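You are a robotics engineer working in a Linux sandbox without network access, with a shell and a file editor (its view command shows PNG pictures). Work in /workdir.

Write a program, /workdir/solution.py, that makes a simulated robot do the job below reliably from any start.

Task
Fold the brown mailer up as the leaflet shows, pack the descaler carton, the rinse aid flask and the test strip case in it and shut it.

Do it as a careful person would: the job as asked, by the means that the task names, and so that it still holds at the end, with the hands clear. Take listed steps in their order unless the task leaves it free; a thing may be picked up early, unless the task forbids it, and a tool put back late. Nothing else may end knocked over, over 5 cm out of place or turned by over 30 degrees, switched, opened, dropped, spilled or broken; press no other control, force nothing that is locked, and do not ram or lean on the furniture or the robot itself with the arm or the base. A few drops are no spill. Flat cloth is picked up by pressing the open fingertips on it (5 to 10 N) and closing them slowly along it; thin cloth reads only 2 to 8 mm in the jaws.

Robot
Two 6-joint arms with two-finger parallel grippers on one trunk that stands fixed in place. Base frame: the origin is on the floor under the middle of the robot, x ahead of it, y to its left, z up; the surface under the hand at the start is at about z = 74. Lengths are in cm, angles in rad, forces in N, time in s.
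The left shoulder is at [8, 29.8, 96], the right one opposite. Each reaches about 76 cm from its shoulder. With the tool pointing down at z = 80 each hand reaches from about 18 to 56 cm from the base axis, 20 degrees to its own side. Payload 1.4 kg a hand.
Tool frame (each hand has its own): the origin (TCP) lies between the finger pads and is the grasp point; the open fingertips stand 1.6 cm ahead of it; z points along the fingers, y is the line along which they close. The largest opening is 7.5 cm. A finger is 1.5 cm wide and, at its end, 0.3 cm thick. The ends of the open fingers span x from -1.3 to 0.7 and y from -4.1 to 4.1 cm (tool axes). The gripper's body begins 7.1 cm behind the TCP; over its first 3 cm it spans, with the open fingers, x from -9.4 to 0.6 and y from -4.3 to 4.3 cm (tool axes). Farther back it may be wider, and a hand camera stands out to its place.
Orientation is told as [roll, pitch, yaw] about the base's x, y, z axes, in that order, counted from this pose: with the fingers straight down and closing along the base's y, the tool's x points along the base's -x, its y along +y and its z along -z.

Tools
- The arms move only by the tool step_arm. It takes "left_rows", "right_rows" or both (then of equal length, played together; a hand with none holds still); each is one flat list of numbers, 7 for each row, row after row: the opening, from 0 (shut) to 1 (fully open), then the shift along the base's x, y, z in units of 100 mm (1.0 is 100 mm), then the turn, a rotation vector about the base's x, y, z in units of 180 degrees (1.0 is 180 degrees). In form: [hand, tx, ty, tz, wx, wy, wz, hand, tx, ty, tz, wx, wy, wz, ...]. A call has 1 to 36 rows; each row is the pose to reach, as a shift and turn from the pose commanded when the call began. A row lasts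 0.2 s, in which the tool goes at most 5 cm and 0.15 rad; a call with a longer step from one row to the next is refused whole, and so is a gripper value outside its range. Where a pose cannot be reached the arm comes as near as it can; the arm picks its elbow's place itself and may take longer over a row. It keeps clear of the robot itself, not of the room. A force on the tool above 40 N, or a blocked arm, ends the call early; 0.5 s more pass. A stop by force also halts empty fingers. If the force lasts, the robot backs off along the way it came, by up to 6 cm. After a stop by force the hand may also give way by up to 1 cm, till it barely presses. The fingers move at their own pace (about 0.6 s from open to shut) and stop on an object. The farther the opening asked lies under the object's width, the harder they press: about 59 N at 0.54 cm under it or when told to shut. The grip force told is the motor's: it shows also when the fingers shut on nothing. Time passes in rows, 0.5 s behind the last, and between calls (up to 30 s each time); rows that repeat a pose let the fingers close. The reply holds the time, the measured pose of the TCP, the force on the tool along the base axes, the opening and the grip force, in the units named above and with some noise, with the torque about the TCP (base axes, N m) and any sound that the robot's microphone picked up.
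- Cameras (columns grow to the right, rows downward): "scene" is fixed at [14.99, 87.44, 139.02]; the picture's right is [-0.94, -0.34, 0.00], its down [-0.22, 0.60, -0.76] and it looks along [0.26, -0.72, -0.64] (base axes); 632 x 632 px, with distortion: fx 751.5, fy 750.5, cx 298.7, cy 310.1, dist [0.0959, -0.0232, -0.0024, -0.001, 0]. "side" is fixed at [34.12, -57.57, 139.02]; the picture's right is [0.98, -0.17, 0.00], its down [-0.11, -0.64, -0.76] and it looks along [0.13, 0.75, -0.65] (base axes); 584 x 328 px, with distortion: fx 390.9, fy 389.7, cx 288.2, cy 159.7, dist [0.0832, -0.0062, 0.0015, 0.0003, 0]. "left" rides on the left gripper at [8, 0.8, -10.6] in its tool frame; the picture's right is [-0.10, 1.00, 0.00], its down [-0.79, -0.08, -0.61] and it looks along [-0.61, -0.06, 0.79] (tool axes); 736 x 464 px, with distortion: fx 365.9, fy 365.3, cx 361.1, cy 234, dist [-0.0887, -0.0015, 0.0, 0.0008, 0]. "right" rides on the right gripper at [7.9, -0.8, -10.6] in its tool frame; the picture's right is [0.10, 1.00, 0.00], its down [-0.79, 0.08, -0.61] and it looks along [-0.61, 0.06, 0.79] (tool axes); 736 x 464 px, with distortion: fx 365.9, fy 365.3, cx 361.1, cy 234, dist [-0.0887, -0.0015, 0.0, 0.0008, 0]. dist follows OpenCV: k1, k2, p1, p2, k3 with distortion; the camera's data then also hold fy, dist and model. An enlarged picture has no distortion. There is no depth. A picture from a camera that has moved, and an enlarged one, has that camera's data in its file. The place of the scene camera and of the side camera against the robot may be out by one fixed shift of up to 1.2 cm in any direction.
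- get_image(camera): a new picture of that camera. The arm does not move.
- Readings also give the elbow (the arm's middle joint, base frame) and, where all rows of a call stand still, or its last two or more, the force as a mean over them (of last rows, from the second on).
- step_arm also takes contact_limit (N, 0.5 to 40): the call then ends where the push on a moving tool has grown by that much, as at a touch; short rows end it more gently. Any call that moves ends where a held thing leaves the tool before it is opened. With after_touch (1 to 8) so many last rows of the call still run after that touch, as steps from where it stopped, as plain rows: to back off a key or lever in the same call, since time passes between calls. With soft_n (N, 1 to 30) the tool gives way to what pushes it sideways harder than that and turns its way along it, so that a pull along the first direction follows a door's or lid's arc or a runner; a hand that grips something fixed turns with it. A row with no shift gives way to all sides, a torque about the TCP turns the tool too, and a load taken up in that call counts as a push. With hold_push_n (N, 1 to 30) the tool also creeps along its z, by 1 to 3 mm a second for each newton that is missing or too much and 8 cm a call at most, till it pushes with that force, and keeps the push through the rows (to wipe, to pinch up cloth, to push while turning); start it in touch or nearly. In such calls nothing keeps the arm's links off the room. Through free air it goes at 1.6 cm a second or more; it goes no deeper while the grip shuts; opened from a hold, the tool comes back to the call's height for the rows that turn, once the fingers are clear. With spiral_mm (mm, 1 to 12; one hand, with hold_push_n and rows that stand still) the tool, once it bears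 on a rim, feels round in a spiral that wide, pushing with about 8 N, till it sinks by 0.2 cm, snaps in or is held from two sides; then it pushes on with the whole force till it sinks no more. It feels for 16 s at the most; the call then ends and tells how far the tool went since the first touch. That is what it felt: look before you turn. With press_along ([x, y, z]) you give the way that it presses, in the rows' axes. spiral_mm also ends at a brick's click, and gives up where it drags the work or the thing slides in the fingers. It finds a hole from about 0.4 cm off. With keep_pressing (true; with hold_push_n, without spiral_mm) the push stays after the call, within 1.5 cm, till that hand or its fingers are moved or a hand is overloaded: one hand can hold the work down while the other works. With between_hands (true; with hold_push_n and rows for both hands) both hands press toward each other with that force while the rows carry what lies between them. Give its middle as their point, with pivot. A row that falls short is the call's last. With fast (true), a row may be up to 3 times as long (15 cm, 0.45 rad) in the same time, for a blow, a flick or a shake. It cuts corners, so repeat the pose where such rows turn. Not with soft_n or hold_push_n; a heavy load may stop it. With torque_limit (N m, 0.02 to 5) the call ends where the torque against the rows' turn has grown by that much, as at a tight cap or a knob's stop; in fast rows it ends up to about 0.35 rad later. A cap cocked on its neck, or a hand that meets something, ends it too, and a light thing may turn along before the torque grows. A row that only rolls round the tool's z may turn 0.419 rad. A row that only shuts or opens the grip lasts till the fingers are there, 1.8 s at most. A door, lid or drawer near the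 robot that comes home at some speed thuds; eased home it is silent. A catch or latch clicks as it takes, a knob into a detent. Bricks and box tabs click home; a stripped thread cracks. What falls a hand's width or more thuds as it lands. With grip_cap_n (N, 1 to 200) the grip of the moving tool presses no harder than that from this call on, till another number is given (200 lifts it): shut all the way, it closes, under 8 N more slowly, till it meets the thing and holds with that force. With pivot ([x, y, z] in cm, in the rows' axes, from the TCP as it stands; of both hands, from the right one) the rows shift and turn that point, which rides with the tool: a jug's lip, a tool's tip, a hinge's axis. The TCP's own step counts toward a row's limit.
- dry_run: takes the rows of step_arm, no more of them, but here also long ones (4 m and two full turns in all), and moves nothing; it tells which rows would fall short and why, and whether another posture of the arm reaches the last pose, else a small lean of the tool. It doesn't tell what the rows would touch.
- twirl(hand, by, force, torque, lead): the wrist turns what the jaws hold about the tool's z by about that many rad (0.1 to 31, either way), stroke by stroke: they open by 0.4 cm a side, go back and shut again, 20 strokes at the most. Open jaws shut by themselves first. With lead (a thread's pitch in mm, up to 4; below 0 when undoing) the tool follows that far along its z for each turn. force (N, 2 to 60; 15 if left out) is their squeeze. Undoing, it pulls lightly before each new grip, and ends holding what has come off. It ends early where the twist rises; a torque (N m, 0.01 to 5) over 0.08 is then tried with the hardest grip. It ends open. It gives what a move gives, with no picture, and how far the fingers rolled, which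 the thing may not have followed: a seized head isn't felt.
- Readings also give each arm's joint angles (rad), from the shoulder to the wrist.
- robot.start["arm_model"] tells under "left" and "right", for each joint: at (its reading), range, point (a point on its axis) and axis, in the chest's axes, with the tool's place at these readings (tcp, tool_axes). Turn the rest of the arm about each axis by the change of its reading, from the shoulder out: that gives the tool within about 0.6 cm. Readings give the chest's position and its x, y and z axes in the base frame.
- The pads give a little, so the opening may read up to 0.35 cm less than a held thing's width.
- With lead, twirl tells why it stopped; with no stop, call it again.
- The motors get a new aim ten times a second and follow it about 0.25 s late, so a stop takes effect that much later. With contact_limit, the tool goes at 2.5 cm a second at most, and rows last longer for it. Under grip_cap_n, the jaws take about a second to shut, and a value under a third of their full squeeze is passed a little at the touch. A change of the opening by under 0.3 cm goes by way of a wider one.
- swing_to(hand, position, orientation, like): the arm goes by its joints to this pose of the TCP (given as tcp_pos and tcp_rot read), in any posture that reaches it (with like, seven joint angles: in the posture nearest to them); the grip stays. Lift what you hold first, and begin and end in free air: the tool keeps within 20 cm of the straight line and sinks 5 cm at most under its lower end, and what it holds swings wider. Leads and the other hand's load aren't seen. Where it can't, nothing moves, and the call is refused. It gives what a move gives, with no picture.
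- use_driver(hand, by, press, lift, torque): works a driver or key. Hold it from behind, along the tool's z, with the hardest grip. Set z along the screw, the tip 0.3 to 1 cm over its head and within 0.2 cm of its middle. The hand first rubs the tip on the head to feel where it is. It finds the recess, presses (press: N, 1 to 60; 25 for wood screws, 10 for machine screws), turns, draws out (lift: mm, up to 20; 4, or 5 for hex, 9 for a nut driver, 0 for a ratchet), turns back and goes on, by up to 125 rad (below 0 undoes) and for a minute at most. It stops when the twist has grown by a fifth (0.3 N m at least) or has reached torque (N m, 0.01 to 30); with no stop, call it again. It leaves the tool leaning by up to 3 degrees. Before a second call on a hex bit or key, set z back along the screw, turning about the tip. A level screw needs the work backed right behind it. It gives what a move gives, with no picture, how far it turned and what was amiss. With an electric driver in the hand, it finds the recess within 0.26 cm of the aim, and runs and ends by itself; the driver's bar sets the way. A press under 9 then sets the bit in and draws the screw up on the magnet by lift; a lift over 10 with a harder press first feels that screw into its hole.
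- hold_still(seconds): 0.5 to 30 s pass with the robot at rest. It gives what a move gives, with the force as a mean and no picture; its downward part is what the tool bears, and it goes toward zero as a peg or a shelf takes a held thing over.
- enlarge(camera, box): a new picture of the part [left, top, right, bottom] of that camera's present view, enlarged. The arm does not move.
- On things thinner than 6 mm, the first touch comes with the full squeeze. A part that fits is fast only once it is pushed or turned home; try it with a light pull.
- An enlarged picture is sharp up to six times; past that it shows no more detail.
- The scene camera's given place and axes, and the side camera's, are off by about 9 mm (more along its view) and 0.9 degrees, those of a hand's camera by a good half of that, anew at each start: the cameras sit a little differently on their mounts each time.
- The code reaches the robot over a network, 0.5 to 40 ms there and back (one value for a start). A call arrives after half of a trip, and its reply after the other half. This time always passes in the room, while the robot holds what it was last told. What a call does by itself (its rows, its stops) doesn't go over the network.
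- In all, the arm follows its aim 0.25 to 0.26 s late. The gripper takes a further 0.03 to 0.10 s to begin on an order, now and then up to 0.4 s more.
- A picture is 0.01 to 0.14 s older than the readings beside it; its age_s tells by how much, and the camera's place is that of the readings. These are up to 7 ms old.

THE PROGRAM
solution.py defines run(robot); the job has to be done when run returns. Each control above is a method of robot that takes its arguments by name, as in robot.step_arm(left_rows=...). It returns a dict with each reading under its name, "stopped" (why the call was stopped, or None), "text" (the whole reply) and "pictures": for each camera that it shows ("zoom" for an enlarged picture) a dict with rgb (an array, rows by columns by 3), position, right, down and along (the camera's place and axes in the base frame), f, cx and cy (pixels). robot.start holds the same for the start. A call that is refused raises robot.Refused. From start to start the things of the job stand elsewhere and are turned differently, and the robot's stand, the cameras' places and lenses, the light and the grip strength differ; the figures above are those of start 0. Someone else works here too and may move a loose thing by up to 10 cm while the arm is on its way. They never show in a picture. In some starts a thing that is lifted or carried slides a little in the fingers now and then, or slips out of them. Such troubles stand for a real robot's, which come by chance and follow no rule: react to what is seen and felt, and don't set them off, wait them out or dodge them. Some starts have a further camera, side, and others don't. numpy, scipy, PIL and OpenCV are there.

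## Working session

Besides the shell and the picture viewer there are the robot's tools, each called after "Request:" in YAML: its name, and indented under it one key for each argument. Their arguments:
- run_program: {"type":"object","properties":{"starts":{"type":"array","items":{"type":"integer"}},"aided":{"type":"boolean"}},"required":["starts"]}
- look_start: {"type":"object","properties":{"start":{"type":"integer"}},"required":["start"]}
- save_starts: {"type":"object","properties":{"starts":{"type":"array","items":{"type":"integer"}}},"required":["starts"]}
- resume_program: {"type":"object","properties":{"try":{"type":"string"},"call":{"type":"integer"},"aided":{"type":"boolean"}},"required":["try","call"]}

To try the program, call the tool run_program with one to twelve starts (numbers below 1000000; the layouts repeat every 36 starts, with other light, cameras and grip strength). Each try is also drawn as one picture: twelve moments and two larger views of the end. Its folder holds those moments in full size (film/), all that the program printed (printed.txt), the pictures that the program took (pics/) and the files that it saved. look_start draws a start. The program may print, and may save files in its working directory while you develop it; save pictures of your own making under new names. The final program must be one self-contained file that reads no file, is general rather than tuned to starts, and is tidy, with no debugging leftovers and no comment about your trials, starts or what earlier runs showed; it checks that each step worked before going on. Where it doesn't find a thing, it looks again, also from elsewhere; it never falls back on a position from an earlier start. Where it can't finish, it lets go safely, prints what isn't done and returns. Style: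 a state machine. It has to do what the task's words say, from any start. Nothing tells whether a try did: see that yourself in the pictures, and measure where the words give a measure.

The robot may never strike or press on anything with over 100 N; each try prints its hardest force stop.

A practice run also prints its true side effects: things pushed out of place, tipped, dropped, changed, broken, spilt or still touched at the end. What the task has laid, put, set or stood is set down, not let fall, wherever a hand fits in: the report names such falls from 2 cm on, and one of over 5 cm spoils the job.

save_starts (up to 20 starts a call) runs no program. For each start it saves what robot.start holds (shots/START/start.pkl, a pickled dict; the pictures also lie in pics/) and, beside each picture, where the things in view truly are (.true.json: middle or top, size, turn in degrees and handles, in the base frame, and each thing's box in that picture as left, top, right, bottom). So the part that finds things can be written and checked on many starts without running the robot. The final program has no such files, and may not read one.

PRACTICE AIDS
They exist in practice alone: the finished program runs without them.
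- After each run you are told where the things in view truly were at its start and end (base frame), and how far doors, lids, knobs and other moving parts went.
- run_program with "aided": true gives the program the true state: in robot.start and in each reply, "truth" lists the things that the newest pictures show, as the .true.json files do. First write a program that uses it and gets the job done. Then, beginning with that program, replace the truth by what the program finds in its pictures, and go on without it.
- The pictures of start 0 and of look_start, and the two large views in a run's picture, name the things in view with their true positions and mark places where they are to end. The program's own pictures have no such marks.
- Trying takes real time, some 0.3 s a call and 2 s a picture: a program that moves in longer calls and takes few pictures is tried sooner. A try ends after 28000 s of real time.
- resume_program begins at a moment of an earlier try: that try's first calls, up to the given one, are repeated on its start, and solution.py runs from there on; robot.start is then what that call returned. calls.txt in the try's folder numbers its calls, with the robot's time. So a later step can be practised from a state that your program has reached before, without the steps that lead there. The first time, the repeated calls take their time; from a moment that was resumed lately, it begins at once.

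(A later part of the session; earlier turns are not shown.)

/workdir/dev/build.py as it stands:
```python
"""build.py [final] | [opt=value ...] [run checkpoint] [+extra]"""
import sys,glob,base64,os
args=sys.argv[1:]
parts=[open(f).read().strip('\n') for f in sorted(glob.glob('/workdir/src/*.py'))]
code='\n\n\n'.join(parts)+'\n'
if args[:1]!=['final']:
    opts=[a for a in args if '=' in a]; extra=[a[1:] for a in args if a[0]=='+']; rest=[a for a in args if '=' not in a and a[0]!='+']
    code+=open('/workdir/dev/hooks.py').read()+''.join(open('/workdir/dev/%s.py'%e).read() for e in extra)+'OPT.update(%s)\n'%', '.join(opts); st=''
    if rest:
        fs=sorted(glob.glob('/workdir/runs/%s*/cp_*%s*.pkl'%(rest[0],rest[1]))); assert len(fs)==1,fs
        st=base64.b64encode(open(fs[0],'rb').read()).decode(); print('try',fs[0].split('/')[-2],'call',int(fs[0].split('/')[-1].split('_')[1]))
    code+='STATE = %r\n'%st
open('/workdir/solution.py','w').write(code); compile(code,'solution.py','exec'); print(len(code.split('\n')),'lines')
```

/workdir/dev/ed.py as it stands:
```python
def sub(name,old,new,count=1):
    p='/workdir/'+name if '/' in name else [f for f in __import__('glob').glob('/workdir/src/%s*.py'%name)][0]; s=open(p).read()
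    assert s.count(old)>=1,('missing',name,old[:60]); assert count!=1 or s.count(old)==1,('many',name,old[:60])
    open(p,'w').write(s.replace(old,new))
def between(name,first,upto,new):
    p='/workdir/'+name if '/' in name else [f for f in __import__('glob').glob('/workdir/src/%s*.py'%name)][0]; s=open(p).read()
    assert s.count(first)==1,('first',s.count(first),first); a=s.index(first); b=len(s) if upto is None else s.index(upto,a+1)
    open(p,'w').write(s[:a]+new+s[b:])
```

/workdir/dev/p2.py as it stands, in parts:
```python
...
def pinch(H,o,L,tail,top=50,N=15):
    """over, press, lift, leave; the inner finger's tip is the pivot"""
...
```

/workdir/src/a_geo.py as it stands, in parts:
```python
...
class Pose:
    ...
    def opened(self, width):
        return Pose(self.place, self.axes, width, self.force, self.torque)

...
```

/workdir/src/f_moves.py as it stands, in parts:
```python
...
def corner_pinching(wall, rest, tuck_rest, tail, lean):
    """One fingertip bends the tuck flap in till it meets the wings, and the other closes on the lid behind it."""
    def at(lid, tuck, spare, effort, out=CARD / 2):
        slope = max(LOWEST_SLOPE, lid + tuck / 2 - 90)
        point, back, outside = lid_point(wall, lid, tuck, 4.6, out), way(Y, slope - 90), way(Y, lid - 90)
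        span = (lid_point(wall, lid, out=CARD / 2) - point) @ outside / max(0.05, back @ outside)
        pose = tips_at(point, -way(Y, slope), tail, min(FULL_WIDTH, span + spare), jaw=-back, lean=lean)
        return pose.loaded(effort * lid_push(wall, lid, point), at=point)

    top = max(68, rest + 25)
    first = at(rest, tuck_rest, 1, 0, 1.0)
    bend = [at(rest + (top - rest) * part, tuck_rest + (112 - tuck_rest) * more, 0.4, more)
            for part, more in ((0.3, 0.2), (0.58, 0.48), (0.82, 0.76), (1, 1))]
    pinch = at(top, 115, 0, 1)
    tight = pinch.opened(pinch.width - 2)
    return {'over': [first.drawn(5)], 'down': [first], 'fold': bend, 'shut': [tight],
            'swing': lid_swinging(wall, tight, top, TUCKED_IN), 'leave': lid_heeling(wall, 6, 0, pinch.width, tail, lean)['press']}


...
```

View /workdir/view/s.png

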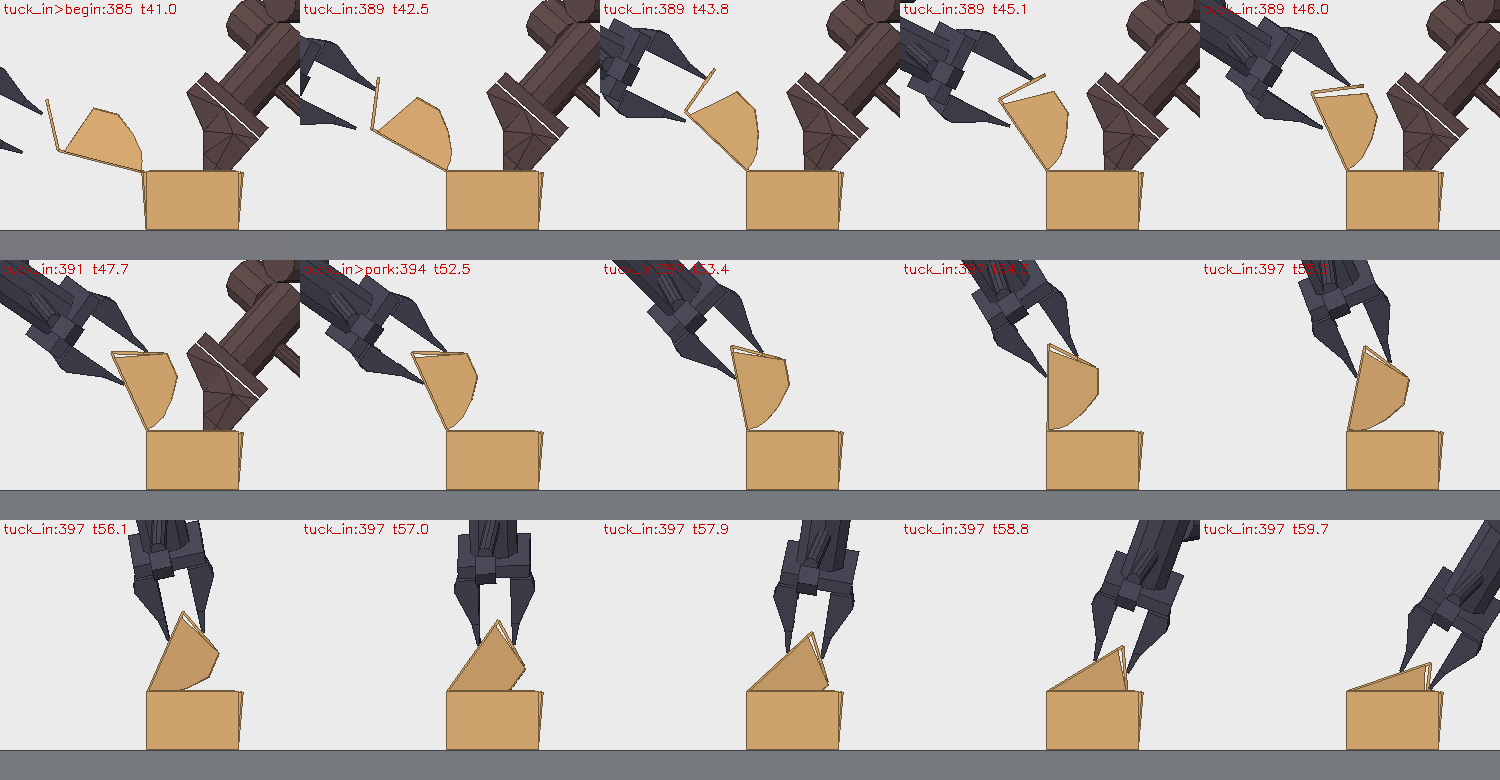

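```bash
cd /workdir; sim/run - <<'E'
from ed import *
sub('f',"tight = pinch.opened(pinch.width - 2)","tight = pinch.opened(1)")
E
python3 dev/build.py 070 0525 state="('inspect',)" fine="['tuck_in','crease_tuck']" until=260
```

```text
try 070_start7 call 525
2509 lines
```

```bash
cd /workdir; python3 dev/build.py 070 0525 state="('inspect',)" fine="['tuck_in','crease_tuck']" calls=630
```

```text
try 070_start7 call 525
2509 lines
```

Request:
resume_program:
  try: "070_start7"
  call: 525
  aided: true

```text
start 7: the program ran to its end; ended at 925 s after 88 calls; force stops 0; side effects: none; picture: runs/071_start7/film.png
truly, at the start (base frame, cm): brown mailer middle [36.3, 6.9, 74.1], turned -83.0 degrees; descaler carton middle [30.7, -24.2, 74.9], turned -39.0 degrees; brown mailer inside top [36.7, 7.0, 74.3], turned -83.0 degrees; rinse aid flask middle [34.3, 41.3, 75.0], turned -22.0 degrees; test strip case middle [52.2, -18.2, 74.8], turned 65.0 degrees; brown mailer right front ear middle [29.1, -6.0, 74.1], turned to -0.0 degrees (shut 90.0, open 0.0); brown mailer right wall top middle [38.4, -10.0, 74.1], turned to 0.0 degrees (shut 90.0, open 0.0); brown mailer right outer wall middle [37.9, -6.3, 74.1], turned to -0.0 degrees (shut 90.0, open 0.0); brown mailer right inner wall middle [38.9, -13.7, 74.1], turned to 0.0 degrees (shut 90.0, open 0.0); brown mailer left front ear middle [26.2, 17.6, 74.1], turned to -0.0 degrees (shut 90.0, open 0.0); brown mailer left outer wall middle [34.6, 20.1, 74.1], turned to -0.0 degrees (shut 90.0, open 0.0); brown mailer front wall middle [27.5, 5.8, 74.1], turned to 0.0 degrees (shut 90.0, open 0.0); brown mailer left wall top middle [34.1, 23.9, 74.1], turned to 0.0 degrees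 (shut 90.0, open 0.0); brown mailer right back ear middle [46.4, -3.8, 74.1], turned to 0.0 degrees (shut 90.0, open 0.0); brown mailer left inner wall middle [33.7, 27.6, 74.1], turned to 0.0 degrees (shut 90.0, open 0.0); brown mailer left back ear middle [43.4, 19.8, 74.1], turned to 0.0 degrees (shut 90.0, open 0.0)
truly, at the end (base frame, cm): brown mailer middle [37.7, 4.7, 74.1], turned -10.0 degrees; descaler carton middle [37.5, 5.2, 76.8], turned 170.0 degrees; rinse aid flask middle [38.3, 5.3, 78.7], turned -9.0 degrees; brown mailer left wall top middle [28.3, 6.3, 81.1], turned to 82.9 degrees (shut 90.0, open 0.0); brown mailer left back ear middle [28.9, 9.5, 77.6], turned to 89.4 degrees (shut 90.0, open 0.0); brown mailer left lid wing middle [29.8, 6.9, 78.3], turned to 101.5 degrees (shut 90.0, open 0.0); brown mailer back wall middle [38.7, 10.2, 77.6], turned to 85.9 degrees (shut 90.0, open 0.0); brown mailer lid middle [37.8, 5.3, 80.8], turned to 96.6 degrees (shut 90.0, open 0.0); brown mailer left inner wall middle [28.7, 6.2, 77.7], turned to 96.5 degrees (shut 90.0, open 0.0); brown mailer left outer wall middle [28.0, 6.4, 77.6], turned to 89.6 degrees (shut 90.0, open 0.0); brown mailer left front ear middle [27.8, 2.9, 77.7], turned to 89.6 degrees (shut 90.0, open 0.0); brown mailer right wall top middle [47.1, 3.0, 81.1], turned to 83.4 degrees (shut 90.0, open 0.0); brown mailer front wall middle [36.7, -1.1, 77.5], turned to 82.6 degrees (shut 90.0, open 0.0); brown mailer tuck flap middle [36.9, -0.1, 77.5], turned to 82.4 degrees (shut 90.0, open 0.0); brown mailer right lid wing middle [46.4, 3.9, 78.3], turned to 89.4 degrees (shut 90.0, open 0.0); brown mailer right inner wall middle [46.7, 3.1, 77.7], turned to 95.9 degrees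 (shut 90.0, open 0.0)
truly, parts that move: brown mailer right front ear turns from 90 (shut) to 0 (open) degrees: -0 at the start, -0 to 89.9 on the way, 89.5 at the end; brown mailer right wall top turns from 90 (shut) to 0 (open) degrees: 0 at the start, 0 to 83.4 on the way, 83.4 at the end; brown mailer right outer wall turns from 90 (shut) to 0 (open) degrees: -0 at the start, -0 to 90.3 on the way, 89.6 at the end; brown mailer right inner wall turns from 90 (shut) to 0 (open) degrees: 0 at the start, 0 to 97.8 on the way, 95.9 at the end; brown mailer left front ear turns from 90 (shut) to 0 (open) degrees: -0 at the start, -0 to 90.1 on the way, 89.6 at the end; brown mailer left outer wall turns from 90 (shut) to 0 (open) degrees: -0 at the start, -0.1 to 90.4 on the way, 89.6 at the end; brown mailer front wall turns from 90 (shut) to 0 (open) degrees: 0 at the start, 0 to 86.4 on the way, 82.6 at the end; brown mailer left wall top turns from 90 (shut) to 0 (open) degrees: 0 at the start, -1.4 to 100.6 on the way, 82.9 at the end
The mailer is packed and shut.
carry@812 creas@833 tuck_@871 end t925
```

```bash
cd /workdir; dev/lg 071 | cut -c1-200 | tail -90
```

```text
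525 t 812 STATE inspect
528 t 812 look inspect:955 (39.7 1.4 -88) F86 B86 L-82 lfe89 lbe88 lw102 lo90 lt87 li89 rfe89 rbe89 rw84 ro89 rt82 ri98 cpu 0.2
528 t 812 off (-0.26 0.30 1.3) lt4 li-8
528 t 812 STATE carry
533 t 817 look carry>begin:97 (39.8 1.2 -87) F86 B85 L-82 lfe89 lbe88 lw102 lo90 lt87 li88 rfe86 rbe89 rw84 ro88 rt82 ri98 cpu 0.1
533 t 817 off (-0.07 0.39 1.7) lt4 li-8 rfe-3
534 t 819 carry>begin:97 r e[0.1 0.1 0.1] F[2 -4 1] w3.00
535 t 820 carry>shut_on:98 r e[0.2 -0.1 0 ] F[2 -3 0] w0.87 | mailer[39.4, 1.2, 74.2] y-89 t0 case[39.8, 0.9, 75.1] y91 t0 carton[39.8, 1.6, 76.8] y91 t0 flask[40.2, 0.9,
536 t 824 carry:100 r e[0.2 -0.1 -0.2] F[2 -5 2] w0.87 | mailer[37.4, 5.0, 74.2] y-13 t0 case[37.8, 5.3, 75.1] y167 t0 carton[37.1, 5.6, 76.8] y167 t0 flask[37.9, 5.7, 78
541 t 830 carry>let_go:104 r e[0.2 -0.2 0.9] F[5 3 -0] w2.97
541 t 830 STATE inspect
545 t 833 look inspect:955 (37.6 5.4 -11) F87 B86 L-82 lfe89 lbe87 lw102 lo89 lt87 li88 rfe86 rbe89 rw85 ro90 rt82 ri98 cpu 0.2
545 t 833 off (0.15 0.08 1.4) lt4 li-8 rfe-3
545 t 833 STATE crease_tuck
549 t 836 look hold>begin:254 (37.4 5.4 -10) F87 B86 L-81 lfe89 lbe87 lw102 lo89 lt87 li89 rfe85 rbe89 rw84 ro89 rt82 ri98 cpu 0.1
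549 t 836 off (-0.00 -0.03 1.8) lt4 li-8 rfe-5
550 t 838 hold>begin:254 r e[0 0.1 -0.1] F[-3 -3 1] w3.04
553 t 841 hold>shut_on:254 r e[0 0.1 0.1] F[0 -2 4] w0.89 | mailer[37.2, 5.1, 74.1] y-12 t0
554 t 842 crease_tuck>hold:254 r e[-0.1 0.2 0.2] F[1 0 9] w0.89
558 t 845 look crease_tuck>begin:255 (36.7 6.3 -9) F87 B86 L-82 lfe89 lbe87 lw102 lo89 lt87 li89 rfe85 rbe89 rw84 ro90 rt83 ri98 cpu 0.1
558 t 845 off (-0.71 0.70 2.7) lt4 li-8 rfe-5 OVERRIDE
559 t 846 crease_tuck>begin:255 l e[0 -0.5 0.1] F[-3 -3 1] w5.02
560 t 847 crease_tuck>begin:255 l e[0.3 -0.1 0 ] F[0 0 0] w5.02
561 t 848 crease_tuck>begin:255 l e[0.1 0.1 0.5] F[3 3 -2] w5.02
565 t 852 crease_tuck>shut_on:256 l e[0 0.1 -0.6] F[3 3 -1] w0.19 | L-73 K12
566 t 854 crease_tuck:258 l e[0 0.2 -1.1] F[3 4 4] w0.19 | L-62 K28 carton[36.9, 5.5, 76.8] y168 t0
567 t 855 crease_tuck:258 l e[-0.1 0 -0.3] F[3 1 1] w0.19 | L-64 K62
568 t 857 crease_tuck:258 l e[-0.1 0 0 ] F[-1 0 2] w0.19 | K89
569 t 858 crease_tuck:258 l e[0 -0.1 0.2] F[-1 1 -0] w0.19 | K114
570 t 867 wait 8 | L-61
571 t 869 crease_tuck:260 l e[-0.2 0 -0.2] F[0 0 -0] w0.19 | L-67 K64 flask[37.7, 5.7, 78.8] y-10 t1
572 t 871 crease_tuck>let_go:261 l e[-0.3 0.4 -0.3] F[-1 0 -1] w3.01 | L-71
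572 t 871 STATE tuck_in
575 t 871 look tuck_in:268 FAILED (37.2 5.5 -12) F86 B86 L-68 K62 lfe90 lbe90 lw102 lo90 lt83 li97 rfe90 rbe90 rw85 ro90 rt83 ri97 cpu 0.5
575 t 871 off (0.10 0.02 0.0) L3 OVERRIDE
579 t 875 look tuck_in>begin:271 (36.8 5.7 -10) F86 B86 L-72 K63 lfe90 lbe90 lw102 lo90 lt83 li97 rfe90 rbe89 rw85 ro90 rt83 ri97 cpu 0.1
579 t 875 off (-0.39 0.09 2.1)
580 t 876 tuck_in>begin:271 l e[0.1 0.1 -0.1] F[2 3 -2] w4.92
584 t 881 tuck_in:275 l e[0.1 -0.2 0 ] F[1 3 -1] w4.92 | L-55 K70
585 t 882 tuck_in:275 l e[0.1 0 0 ] F[2 3 0] w5.34 | L-41 K85
586 t 884 tuck_in:275 l e[0.2 0.1 0.1] F[1 3 1] w5.94 | L-29 K101
587 t 885 tuck_in:275 l e[0.1 0.1 0.1] F[3 2 2] w5.80 | L-20 K112
588 t 887 tuck_in:277 l e[0.1 0.1 0 ] F[0 1 2] w4.85 | L-17 K115
589 t 890 tuck_in>let_go:279 r e[-0.3 0.1 0.7] F[4 3 -2] w2.96
593 t 892 look tuck_in:281 (37.5 5.6 -11) F86 B85 L-14 K110 lfe89 lbe89 lw100 lo88 lt83 li97 rfe89 rbe89 rw85 ro91 rt83 ri97 cpu 0.1
593 t 892 off (0.29 0.32 1.3) L3 K-4
594 t 894 tuck_in:283 l e[0.2 0.6 -0.5] F[0 1 2] w4.00 | L-9 mailer[37.2, 3.7, 74.1] y-14 t0 carton[37.1, 4.2, 76.8] y165 t0 flask[37.9, 4.4, 78.7] y-13 t0
595 t 895 tuck_in:283 l e[0.2 0.9 -0.8] F[-2 1 2] w3.84 | L4
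596 t 897 tuck_in:283 l e[0.3 1.2 -0.7] F[-4 0 6] w3.69 | L19
597 t 898 tuck_in:283 l e[0.3 1.6 -0.5] F[-5 0 4] w3.56 | L34 rw87
598 t 900 tuck_in:283 l e[0 1.4 -0.3] F[-2 -1 5] w3.23 | L50 mailer[37.9, 4.5, 74.2] y-12 t0 carton[37.7, 5.0, 76.9] y167 t0 flask[38.5, 5.2, 78.8] y-11 t0
599 t 901 tuck_in:283 l e[-0.2 1.2 0.1] F[-3 0 2] w3.08 | L64 mailer[38.2, 5.0, 74.1] y-11 t0 carton[37.9, 5.5, 76.8] y168 t0 flask[38.8, 5.7, 78.7] y-10 t0
600 t 903 tuck_in:283 l e[-0.3 1 0.2] F[-2 2 2] w2.93 | L74 rw89 carton[38.1, 5.7, 76.8] y169 t0 flask[39.0, 5.9, 78.7] y-10 t0
601 t 904 tuck_in:283 l e[-0.2 1 0.5] F[-2 2 1] w2.97 | L86 mailer[38.4, 5.2, 74.1] y-11 t0
602 t 905 tuck_in:288 l e[0.2 1 1.1] F[3 -3 1] w3.39 | K94 mailer[38.2, 6.2, 74.1] y-12 t0 carton[37.9, 6.5, 76.8] y169 t0 flask[38.8, 6.7, 78.7] y-10 t0
603 t 907 tuck_in:288 l e[0.7 0.3 1.3] F[3 -2 1] w3.99 | L88 K90
604 t 908 tuck_in:288 l e[1.1 -1.1 1.5] F[3 0 3] w7.50 | F83 mailer[37.7, 5.1, 74.1] y-11 t0 carton[37.5, 5.6, 76.8] y169 t0 flask[38.4, 5.7, 78.7] y-10 t0
605 t 909 tuck_in:289 l e[1.2 -1.2 0.9] F[2 1 8] w7.44 | L92 K86
606 t 910 tuck_in:289 l e[1.3 -1.2 0.5] F[-1 3 17] w7.44 | L96 K83
607 t 911 tuck_in:289 l e[1.4 -1.2 0.5] F[-2 2 25] w7.44
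608 t 919 wait 8
609 t 922 tuck_in>let_go:291 l e[-0.2 0 0.2] F[1 1 -1] w7.50 | mailer[37.7, 4.7, 74.1] y-10 t0 carton[37.5, 5.2, 76.8] y170 t0 flask[38.3, 5.3, 78.7] y-9 t0
609 t 922 STATE inspect
613 t 925 look inspect:955 (37.7 5.3 -9) F85 B86 L97 K88 lfe88 lbe87 lw100 lo90 lt83 li97 rfe89 rbe89 rw85 ro89 rt83 ri97 cpu 0.3
613 t 925 off (-0.02 0.20 1.3) K6 rw-4
613 t 925 END carry@812 creas@833 tuck_@871
```

View /workdir/runs/071_start7/film.png

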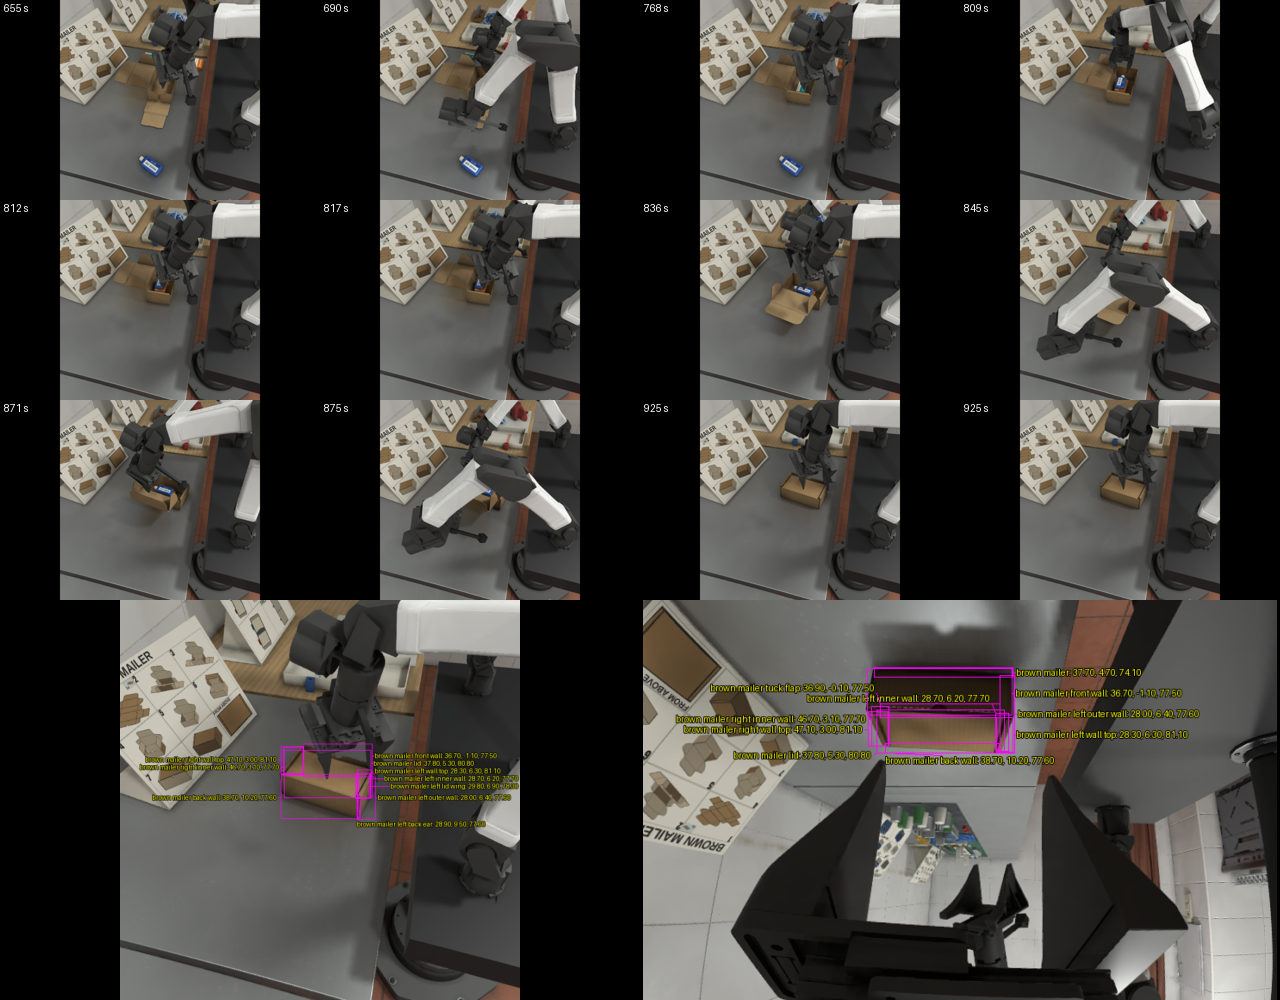

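```bash
cd /workdir
cat src/c_eye.py
```

```text
# -------------------------------------------------------------------- vision

# Colours as log(R/B) and log(R/G), relative to neutral grey.
CARD_COLOUR = vec(0.43, 0.17)
FINGER_PARTS = (
    np.array([(0.7, 0, 1.6), (-0.5, 0, 1.6), (0.7, 0.3, 1.6), (-1.7, 0, 0.2), (0.7, 0.7, -1.2), (-2.7, 0, -1.2)]),
    np.array([(0.7, 0, -1.2), (0.7, 0.7, -1.2), (-2.7, 0, -1.2), (-4.5, 0, -3.6), (0.7, 2.2, -4.5),
              (0.7, 2.6, -5.9), (0.7, 0, -6.8), (-6.5, 0, -5.25)]))
CARRIAGE = np.array([(x, y, z) for x in (0.8, -4) for y in (-6.3, 6.3) for z in (-5.8, -8)])


def nominal_mount(hand):
    """The place and the axes (right, down, along) of a hand's camera in the tool frame."""
    aside = turn(Z, -5.6 * SIGN[hand])
    return aside @ vec(8, 0, -10.61), aside @ np.array([(0, 1, 0), (-0.7907, 0, -0.6122), (-0.6122, 0, 0.7907)]).T


def lookup(image, pixels):
    """The image's values at pixels given as rows by columns by 2; zero outside it."""
    pixels = np.nan_to_num(pixels, nan=-99).astype(np.float32)
    return cv2.remap(image, pixels[..., 0], pixels[..., 1], cv2.INTER_LINEAR)


def neutral_colour(chroma):
    """The colour cast: the chroma that is common by itself and with the card's colour added."""
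    counts = np.histogram2d(*chroma[::4, ::4].reshape(-1, 2).T, bins=(120, 70), range=((-0.4, 0.8), (-0.3, 0.4)))[0]
    counts = np.sqrt(cv2.GaussianBlur(counts, (0, 0), 1.5))
    paired = counts[:77, :53] + counts[43:, 17:]
    return (np.array(np.unravel_index(paired.argmax(), paired.shape)) + 0.5) / 100 - (0.4, 0.3)


class View:
    """A picture without distortion or colour cast, and the pose of its camera."""

    def __init__(self, picture):
        rows, columns = picture['rgb'].shape[:2]
        self.place = np.asarray(picture['position'], float)
        self.axes = np.array([picture['right'], picture['down'], picture['along']], float).T
        self.f, self.centre = picture['f'], vec(picture['cx'] + 24, picture['cy'] + 24)
        lens = np.array([(self.f, 0, picture['cx']), (0, picture.get('fy', self.f), picture['cy']), (0, 0, 1)])
        plain = np.array([(self.f, 0, self.centre[0]), (0, self.f, self.centre[1]), (0, 0, 1)])
        maps = cv2.initUndistortRectifyMap(lens, np.asarray(picture.get('dist', np.zeros(5)), float), None, plain,
                                           (columns + 48, rows + 48), cv2.CV_32FC1)
        self.inside = (maps[0] > 1) & (maps[0] < columns - 2) & (maps[1] > 1) & (maps[1] < rows - 2)
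        rgb = cv2.remap(picture['rgb'].astype(np.float32), *maps, cv2.INTER_LINEAR, borderMode=cv2.BORDER_REPLICATE)
        logs = np.log(cv2.GaussianBlur(rgb, (0, 0), 0.7) + 12)
        self.light = logs.mean(2)
        chroma = logs[..., :1] - logs[..., :0:-1]
        self.chroma = chroma - neutral_colour(chroma).astype(np.float32)
        warmth = self.chroma @ (CARD_COLOUR / (CARD_COLOUR @ CARD_COLOUR)).astype(np.float32)
        tint = np.abs(self.chroma[..., 1] - 0.39 * self.chroma[..., 0])
        self.card = np.clip(warmth / 0.9, 0, 1) * np.clip(3 - tint / 0.05, 0, 1) * np.clip(6 - 3 * warmth, 0, 1)
        self.clear = self.inside.astype(np.float32)

    def pixels(self, points):
        local = (points - self.place) @ self.axes
        depth = np.where(local[..., 2:] > 1, local[..., 2:], np.nan)
        return self.centre + self.f * local[..., :2] / depth

    def pixel_rates(self, points, normals):
        """How far a pixel moves along its normal for each cm that its point moves along x, y and z."""
        local = (points - self.place) @ self.axes
        rates = np.c_[normals, -(normals * local[:, :2]).sum(1) / local[:, 2]] * self.f / local[:, 2:]
        return rates @ self.axes.T

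    def on_level(self, pixels, height):
        rays = np.c_[(pixels - self.centre) / self.f, np.ones(len(pixels))] @ self.axes.T
        return self.place + rays * (height - self.place[2]) / rays[:, 2:]

    def paint(self, canvas, corners, value=1, shrink=1):
        """Fills the picture of a convex body's corners, cut off close before the camera."""
        local = (corners - self.place) @ self.axes
        near = local[:, 2] < 2
        if near.all():
            return
        if near.any():
            cuts = [a + (b - a) * (2 - a[2]) / (b[2] - a[2]) for a in local[near] for b in local[~near]]
            local = np.vstack([local[~near], cuts])
        pixels = (self.centre + self.f * local[:, :2] / local[:, 2:] + 0.5) / shrink - 0.5
        cv2.fillConvexPoly(canvas, cv2.convexHull((pixels * 8).astype(np.int32)), value, shift=3)

    def mask_robot(self, own, poses, joints, slack):
        """Marks where the hands and arms may hide the table; `own` is the hand that bears the camera."""
        hidden = np.zeros(self.card.shape, np.uint8)
        for hand, pose in poses.items():
            parts = [(part + (0, pose.width / 2, 0)) * (1, k, 1) for part in FINGER_PARTS for k in (1, -1)]
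            for part in parts + [CARRIAGE]:
                self.paint(hidden, pose.place + part @ pose.axes.T)
            if hand != own:
                for ball in balls(hand, pose, joints[hand])[FINGERS:]:
                    self.paint(hidden, ball[:3] + (ball[3] + 0.8) * BALL_CORNERS)
        hidden = cv2.dilate(hidden, cv2.getStructuringElement(cv2.MORPH_ELLIPSE, (2 * slack + 1,) * 2))
        self.clear = (self.inside & (hidden == 0)).astype(np.float32)

    def evidence(self):
        """From +1 where the picture shows card to -1 where it surely shows none."""
        signed = 2 * self.card - 1
        return np.where(self.clear > 0, signed, np.maximum(signed, 0) * self.inside)


BALL_CORNERS = np.array([corner / norm(corner) for corner in np.array(list(product((-1, 0, 1), repeat=3))) if corner.any()])
CELL = 0.7
GRID = np.stack([*np.meshgrid(np.arange(0, 95, CELL), np.arange(-70, 70, CELL)), np.full((200, 136), TABLE)], -1)


def find_blank(views):
    """The flat blank's frame, and the share of its outline that the views bear out."""
    evidence = sum(lookup(view.evidence(), view.pixels(GRID)) for view in views)
    evidence = np.clip(evidence, -1, 1)
    best = (-np.inf, None)
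    for yaw in range(-180, 180, 4):
        shape = np.zeros((101, 101), np.uint8)
        for outline in OUTLINES:
            corners = outline @ turn(Z, yaw)[:2, :2].T / CELL + 50
            cv2.fillConvexPoly(shape, (corners * 8).astype(np.int32), 1, shift=3)
        rim = cv2.dilate(shape, np.ones((9, 9))) - shape
        score = cv2.filter2D(evidence, -1, (shape - 0.7 * rim).astype(np.float32), borderType=cv2.BORDER_CONSTANT)
        score /= shape.sum() + 0.7 * rim.sum()
        cell = np.unravel_index(score.argmax(), score.shape)
        if score[cell] > best[0]:
            best = (score[cell], Frame(*GRID[cell][:2], yaw))
    return best[1], best[0]


def edge_samples(spacing=0.5):
    """Points on the panels' cut edges, creases and slots: panel, place, outward direction, and 1 for a crease."""
    rows = []

    def add(i, outline, kind_of):
        for a, b in zip(outline, np.roll(outline, -1, axis=0)):
            count = max(1, int(norm(b - a) / spacing))
            outward = (b - a)[::-1] * (1, -1) / norm(b - a)
            for part in (np.arange(count) + 0.5) / count:
                point = a + (b - a) * part
                if kind_of(point, outward) is not None:
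                    rows.append((i, *point, *outward, kind_of(point, outward)))

    for i, name in enumerate(NAMES):
        def kind_of(point, outward):
            beyond = BORDERS[..., :2] @ (point + 0.05 * outward) + BORDERS[..., 2]
            touching = np.flatnonzero(beyond.max(1) < 0)
            notch = name == 'front' and abs(point[0]) < 1.2 and outward[1] < 0
            tab = name.endswith('inner') and abs(point[0]) > 24 and 1.5 < abs(point[1]) < 4.1
            if notch or tab or any(PARENT[j] == i for j in touching):
                return None
            return int(PARENT[i] in touching)
        add(i, OUTLINES[i], kind_of)
    for sx, sy in product((1, -1), repeat=2):
        add(0, np.array(flipped([(9.1, 1.7), (9.1, 3.95), (9.55, 3.95), (9.55, 1.7)], sx, sy)), lambda *_: 0)
    rows = np.array(rows)
    return rows[:, 0].astype(int), rows[:, 1:3], rows[:, 3:5], rows[:, 5] > 0


EDGE_PANEL, EDGE_PLACE, EDGE_OUTWARD, EDGE_IS_CREASE = edge_samples()


def silhouette(view, mailer, shrink):
    canvas = np.zeros((view.card.shape[0] // shrink, view.card.shape[1] // shrink), np.uint8)
    for i in range(len(NAMES)):
        view.paint(canvas, mailer.corners(i), shrink=shrink)
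    return canvas


class Edges:
    """The mailer's edges that a view should show: their points, pixels and outward normals."""

    def __init__(self, view, mailer):
        chosen = np.flatnonzero(~EDGE_IS_CREASE | (np.abs(mailer.angles[EDGE_PANEL]) > 28))
        panel, axes = EDGE_PANEL[chosen], mailer.axes[EDGE_PANEL[chosen]]
        points = mailer.origins[panel] + np.einsum('nij,nj->ni', axes[..., :2], EDGE_PLACE[chosen])
        outward = np.einsum('nij,nj->ni', axes[..., :2], EDGE_OUTWARD[chosen])
        sight = points - view.place
        sight /= np.linalg.norm(sight, axis=1)[:, None]
        across = np.cross(np.cross(outward, axes[..., 2]), sight)
        breadth = np.linalg.norm(across, axis=1)
        across *= (np.sign((across * outward).sum(1) + 1e-9) / (breadth + 1e-9))[:, None]
        crease = EDGE_IS_CREASE[chosen]
        points = points + across * (CARD / 2 * np.abs((across * axes[..., 2]).sum(1)))[:, None]
        pixels = view.pixels(points)
        seen = (breadth > 0.3) & (lookup(view.clear, pixels[None])[0] > 0.99)
        seen[seen] = ~mailer.hides(view.place, points[seen] - 0.35 * sight[seen])
        self.panel, self.points, self.pixels, self.crease = panel[seen], points[seen], pixels[seen], crease[seen]
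        normals = across[seen] @ view.axes[:, :2]
        self.normals = normals / np.linalg.norm(normals, axis=1)[:, None]
        self.length = np.minimum(0.5 * breadth[seen] * view.f / np.linalg.norm(self.points - view.place, axis=1), 10)
        self.free = np.zeros(len(self.panel), bool)
        if seen.any():
            beside = lookup(silhouette(view, mailer, 1), (self.pixels + 4 * self.normals)[None])[0]
            self.free = (beside == 0) | (self.panel == 0) & (np.abs(EDGE_PLACE[chosen][seen, 0]) < 9.6)

    def strength(self, view, reach):
        """How much the picture looks like each edge at the offsets -reach .. reach along its normal."""
        line = self.pixels[:, None] + self.normals[:, None] * np.arange(-reach - 2, reach + 3)[None, :, None]
        card, light, clear = (lookup(image, line) for image in (view.card, view.light, view.clear))
        fall = (card[:, :-4] + card[:, 1:-3] - card[:, 3:-1] - card[:, 4:]) / 2
        step = np.abs(light[:, 1:-3] - light[:, 3:-1]) / 0.3 * np.minimum(card[:, :-4], card[:, 4:])
        within = np.maximum(np.minimum(step, 0.5 + 0.1 * step), fall)
        return np.where(self.free[:, None], fall, within) * (np.minimum(clear[:, :-4], clear[:, 4:]) > 0.99)


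def peaks(strength, reach):
    """The offset and the height of the best peak in each row, nearer ones preferred."""
    offsets = np.arange(-reach, reach + 1)
    best = np.clip((strength * np.exp(-0.7 * (offsets / reach) ** 2)).argmax(1), 1, 2 * reach - 1)
    before, top, after = (strength[np.arange(len(best)), best + shift] for shift in (-1, 0, 1))
    return offsets[best] + np.clip((before - after) / np.minimum(before - 2 * top + after, -1e-6) / 2, -1, 1), top


def robust_step(rates, offsets, weights, width, prior, current):
    """The change of the unknowns that best explains the offsets, and its information matrix."""
    step = np.zeros(rates.shape[1])
    for scale in np.linspace(1.0, 0.45, 5) * width:
        trust = weights / (1 + ((offsets - rates @ step) / scale) ** 2) ** 2
        information = rates.T @ (rates * trust[:, None])
        step = np.linalg.solve(information + np.diag(prior), rates.T @ (trust * offsets) - prior * current)
    return step, information


def climb(score, start, steps, rounds):
    """Walks uphill along each unknown in turn, with ever smaller steps."""
    best, top = np.array(start, float), score(start)
    for size in 0.5 ** np.arange(rounds):
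        for _ in range(6):
            before = top
            for i, sign in product(np.flatnonzero(steps), (1, -1)):
                trial = best.copy()
                trial[i] += sign * size * steps[i]
                value = score(trial)
                if value > top:
                    best, top = trial, value
            if top == before:
                break
    return best, top


class Fit:
    """The mailer's pose and creases as some views show them.

    The unknowns are changes to a guess: the mailer's x, y and yaw, the angle of each
    crease, and for each camera a shift and a turn about its fingertips.  The spreads
    tell how far each of them may be out.
    """

    CREASES, CAMERAS = 3, 3 + len(NAMES)

    def __init__(self, views, guess, pose_spread, crease_spread, camera_spread):
        self.views, self.guess = views, guess
        self.spread = np.maximum(np.r_[pose_spread, crease_spread, np.tile(camera_spread, len(views))], 1e-3)
        self.cameras = [(view.place, view.axes, view.place + 14 * view.axes[:, 2]) for view in views]
        self.evidence = [cv2.resize(view.evidence(), (view.card.shape[1] // 4, view.card.shape[0] // 4),
                                    interpolation=cv2.INTER_AREA) for view in views]
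        self.change = np.zeros(len(self.spread))
        self.information = np.zeros((len(self.spread),) * 2)
        self.support, self.share = 0, 0.0

    def mailer(self, change=None):
        """The mailer with these changes; the views' cameras are moved to go with it."""
        change = self.change if change is None else change
        for view, (place, axes, pivot), own in zip(self.views, self.cameras, change[self.CAMERAS:].reshape(-1, 6)):
            swing = turn(own[3:])
            view.place, view.axes = pivot + swing @ (place - pivot) + own[:3], swing @ axes
        frame = Frame(*(self.guess.frame.origin[:2] + change[:2]), self.guess.frame.yaw + change[2])
        return Mailer(frame, self.guess.angles + change[self.CREASES:self.CAMERAS])

    def area_score(self, change):
        mailer = self.mailer(change)
        covered = sum((evidence * silhouette(view, mailer, 4)).sum() for view, evidence in zip(self.views, self.evidence))
        return float(covered) - 2 * np.log1p((change / self.spread) ** 2).sum()

    def full_score(self, change):
        score, mailer = self.area_score(change), self.mailer(change)
        for view in self.views:
            edges = Edges(view, mailer)
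            if len(edges.panel):
                score += (np.minimum(edges.strength(view, 3).max(1), 0.5) - 0.22) @ edges.length
        return score

    def align(self, unknowns, steps, rounds=4):
        sizes = np.zeros(len(self.change))
        sizes[unknowns] = steps
        self.change, score = climb(self.area_score, self.change, sizes, rounds)
        return score

    def scan(self, name, angles):
        """Tries these angles of one crease and keeps the best."""
        trials = np.tile(self.change, (len(angles), 1))
        trials[:, self.CREASES + INDEX[name]] = angles - self.guess[name]
        self.change = max(trials, key=self.full_score)

    def rates(self, number, mailer, edges):
        """How far each edge moves in one view, in pixels, with each unknown."""
        per_cm = self.views[number].pixel_rates(edges.points, edges.normals)
        moment = np.cross(edges.points, per_cm)

        def about(point):
            return (moment - np.cross(point, per_cm)) * DEG

        rates = np.zeros((len(per_cm), len(self.change)))
        rates[:, :3] = np.c_[per_cm[:, :2], about(mailer.frame.origin) @ Z]
        for i in range(1, len(NAMES)):
            _, pivot, axis, _ = PANELS[NAMES[i]]
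            turning = about(mailer.origins[i] + mailer.axes[i] @ pivot) @ (mailer.axes[i] @ axis)
            rates[:, self.CREASES + i] = turning * LINEAGE[edges.panel, i]
        first = self.CAMERAS + 6 * number
        rates[:, first:first + 6] = -np.c_[per_cm, about(self.cameras[number][2])]
        return rates

    def refine(self, reaches=(12, 9, 6, 4, 3, 3)):
        """Moves the model's edges onto the nearest edges in the pictures."""
        for reach in reaches:
            mailer, found = self.mailer(), []
            for number, view in enumerate(self.views):
                edges = Edges(view, mailer)
                if len(edges.panel):
                    found.append((self.rates(number, mailer, edges), *peaks(edges.strength(view, reach), reach), edges.free))
            if not found:
                self.support, self.share = 0, 0.0
                return
            rates, offsets, heights, free = (np.concatenate(part) for part in zip(*found))
            weights = np.clip(heights / 0.15 - 1, 0, 1) * np.where(free, 0.12, 0.04)
            step, self.information = robust_step(rates, offsets, weights, reach * 0.7, self.spread ** -2, self.change)
            self.change = self.change + step
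            met = (weights > 0) & (np.abs(offsets - rates @ step) < 2)
            self.support, self.share = int(met.sum()), met[free].sum() / max(free.sum(), 1)

    def doubt(self):
        """How far each unknown may still be out."""
        return np.sqrt(np.diag(np.linalg.inv(self.information + np.diag(self.spread ** -2))))


# In the order of packing: the size of each item's coloured body, its colour, and its white
# label as half its length and where it begins and ends across the top.
ITEMS = {
    'test strip case': (vec(7.6, 4.4, 1.6), vec(-0.63, -0.64), (3.8, -2.2, -0.6)),
    'descaler carton': (vec(8.5, 5.0, 1.8), vec(1.1, 0.49), (4.25, -2.5, -0.65)),
    'rinse aid flask': (vec(7.2, 4.5, 1.9), vec(-0.82, -0.33), (2.85, 0.1, 2.0)),
}
BLOCK = np.array(list(product((-0.5, 0.5), (-0.5, 0.5), (0, 1))))


def item_corners(name, frame, floor=0.0):
    return frame.points(BLOCK * ITEMS[name][0] + floor * Z)


def item_colour(view, name):
    """From 0 to 1, how well each pixel has the item's colour."""
    colour = ITEMS[name][1].astype(np.float32)
    depth = view.chroma @ colour / (colour @ colour)
    astray = np.abs(view.chroma @ (colour[::-1] * (1, -1)).astype(np.float32)) / (colour @ colour)
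    least = 0.6 if colour[0] > 0 else 0.35
    return np.clip((depth - least) / 0.15, 0, 1) * np.clip(2 - astray / (0.03 + 0.07 * np.abs(depth)), 0, 1) * view.inside


def patches_of(view, colour, floor):
    """Rough places of the patches of a colour that have about the size of an item."""
    patches = cv2.morphologyEx((colour > 0.5).astype(np.uint8), cv2.MORPH_CLOSE, np.ones((5, 5)))
    _, _, sizes, middles = cv2.connectedComponentsWithStats(patches)
    places = view.on_level(middles[1:], TABLE + floor + 1.4)
    areas = sizes[1:, 4] * (np.linalg.norm(places - view.place, axis=1) / view.f) ** 2
    return [place for area, place in zip(areas, places) if 4 < area < 70 and 12 < place[0] < 85
            and abs(place[1]) < 60 and (place - view.place) @ view.axes[:, 2] > 0]


def fit_item(view, name, colour, near, floor):
    """The item's frame near a rough place, how well it fits the picture, and the share of it in plain view."""
    size, _, (half, start, end) = ITEMS[name]
    label = np.array([(x, y, floor + size[2]) for x in (-half, half) for y in (start, end)])
    scale = view.f / norm(near - view.place)
    left, top = np.maximum(view.pixels(near) - 9 * scale, 0).astype(int)
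    window = np.s_[top:top + int(18 * scale), left:left + int(18 * scale)]
    lettering = cv2.getStructuringElement(cv2.MORPH_ELLIPSE, (2 * int(0.35 * scale) + 1,) * 2)
    colour = cv2.morphologyEx(colour[window].astype(np.float32), cv2.MORPH_CLOSE, lettering)
    evidence = colour - (1 - colour) * view.clear[window]

    def coloured(values):
        frame, canvas = Frame(*values), np.zeros(view.card.shape, np.uint8)
        view.paint(canvas, item_corners(name, frame, floor))
        view.paint(canvas, frame.points(label), 0)
        return canvas[window]

    def score(values):
        canvas = coloured(values)
        return cv2.mean(evidence, canvas)[0] * cv2.countNonZero(canvas)

    starts = [(*Frame(*near[:2], yaw).points(0.3 * (start + end) * Y)[:2], yaw) for yaw in range(0, 360, 15)]
    starts.sort(key=score)
    values, _ = max((climb(score, first, (0.8, 0.8, 10), 4) for first in starts[-3:]), key=lambda result: result[1])
    frame, canvas = Frame(*values), coloured(values)
    agreement = (colour * canvas).sum() / max(np.maximum(colour, canvas * view.clear[window]).sum(), 1)
    spots = frame.points(np.array(list(product(np.linspace(-0.6, 0.6, 5), (-0.6, 0, 0.6), (1,)))) * size + floor * Z)
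    return frame, agreement, lookup(view.clear, view.pixels(spots)[None]).mean()


def bare_table(view, points):
    """For each point, 1 where the view shows the grey table, -1 where it shows something else, else 0."""
    pixels = view.pixels(points)[None]
    grey = np.abs(lookup(view.chroma, pixels)[0, :, 0]) < 0.08
    return np.where(lookup(view.clear, pixels)[0] > 0.99, 2 * grey - 1, 0)


def on_table(view, place):
    ring = Frame(*place[:2], 0).points([(7 * cos(angle), 7 * sin(angle), 0) for angle in range(0, 360, 10)])
    around = bare_table(view, ring)
    return (around > 0).sum() > 0.6 * (around < 0).sum()


def find_item(view, name, floor=0.0):
    """The frame of the patch that looks most like the item, and from 0 to 1 how well it was seen."""
    colour = item_colour(view, name)
    fits = [fit_item(view, name, colour, place, floor) for place in patches_of(view, colour, floor)
            if floor or on_table(view, place)]
    return max(((frame, agreement * shown) for frame, agreement, shown in fits if agreement > 0.5),
               key=lambda each: each[1], default=(None, 0.0))
```

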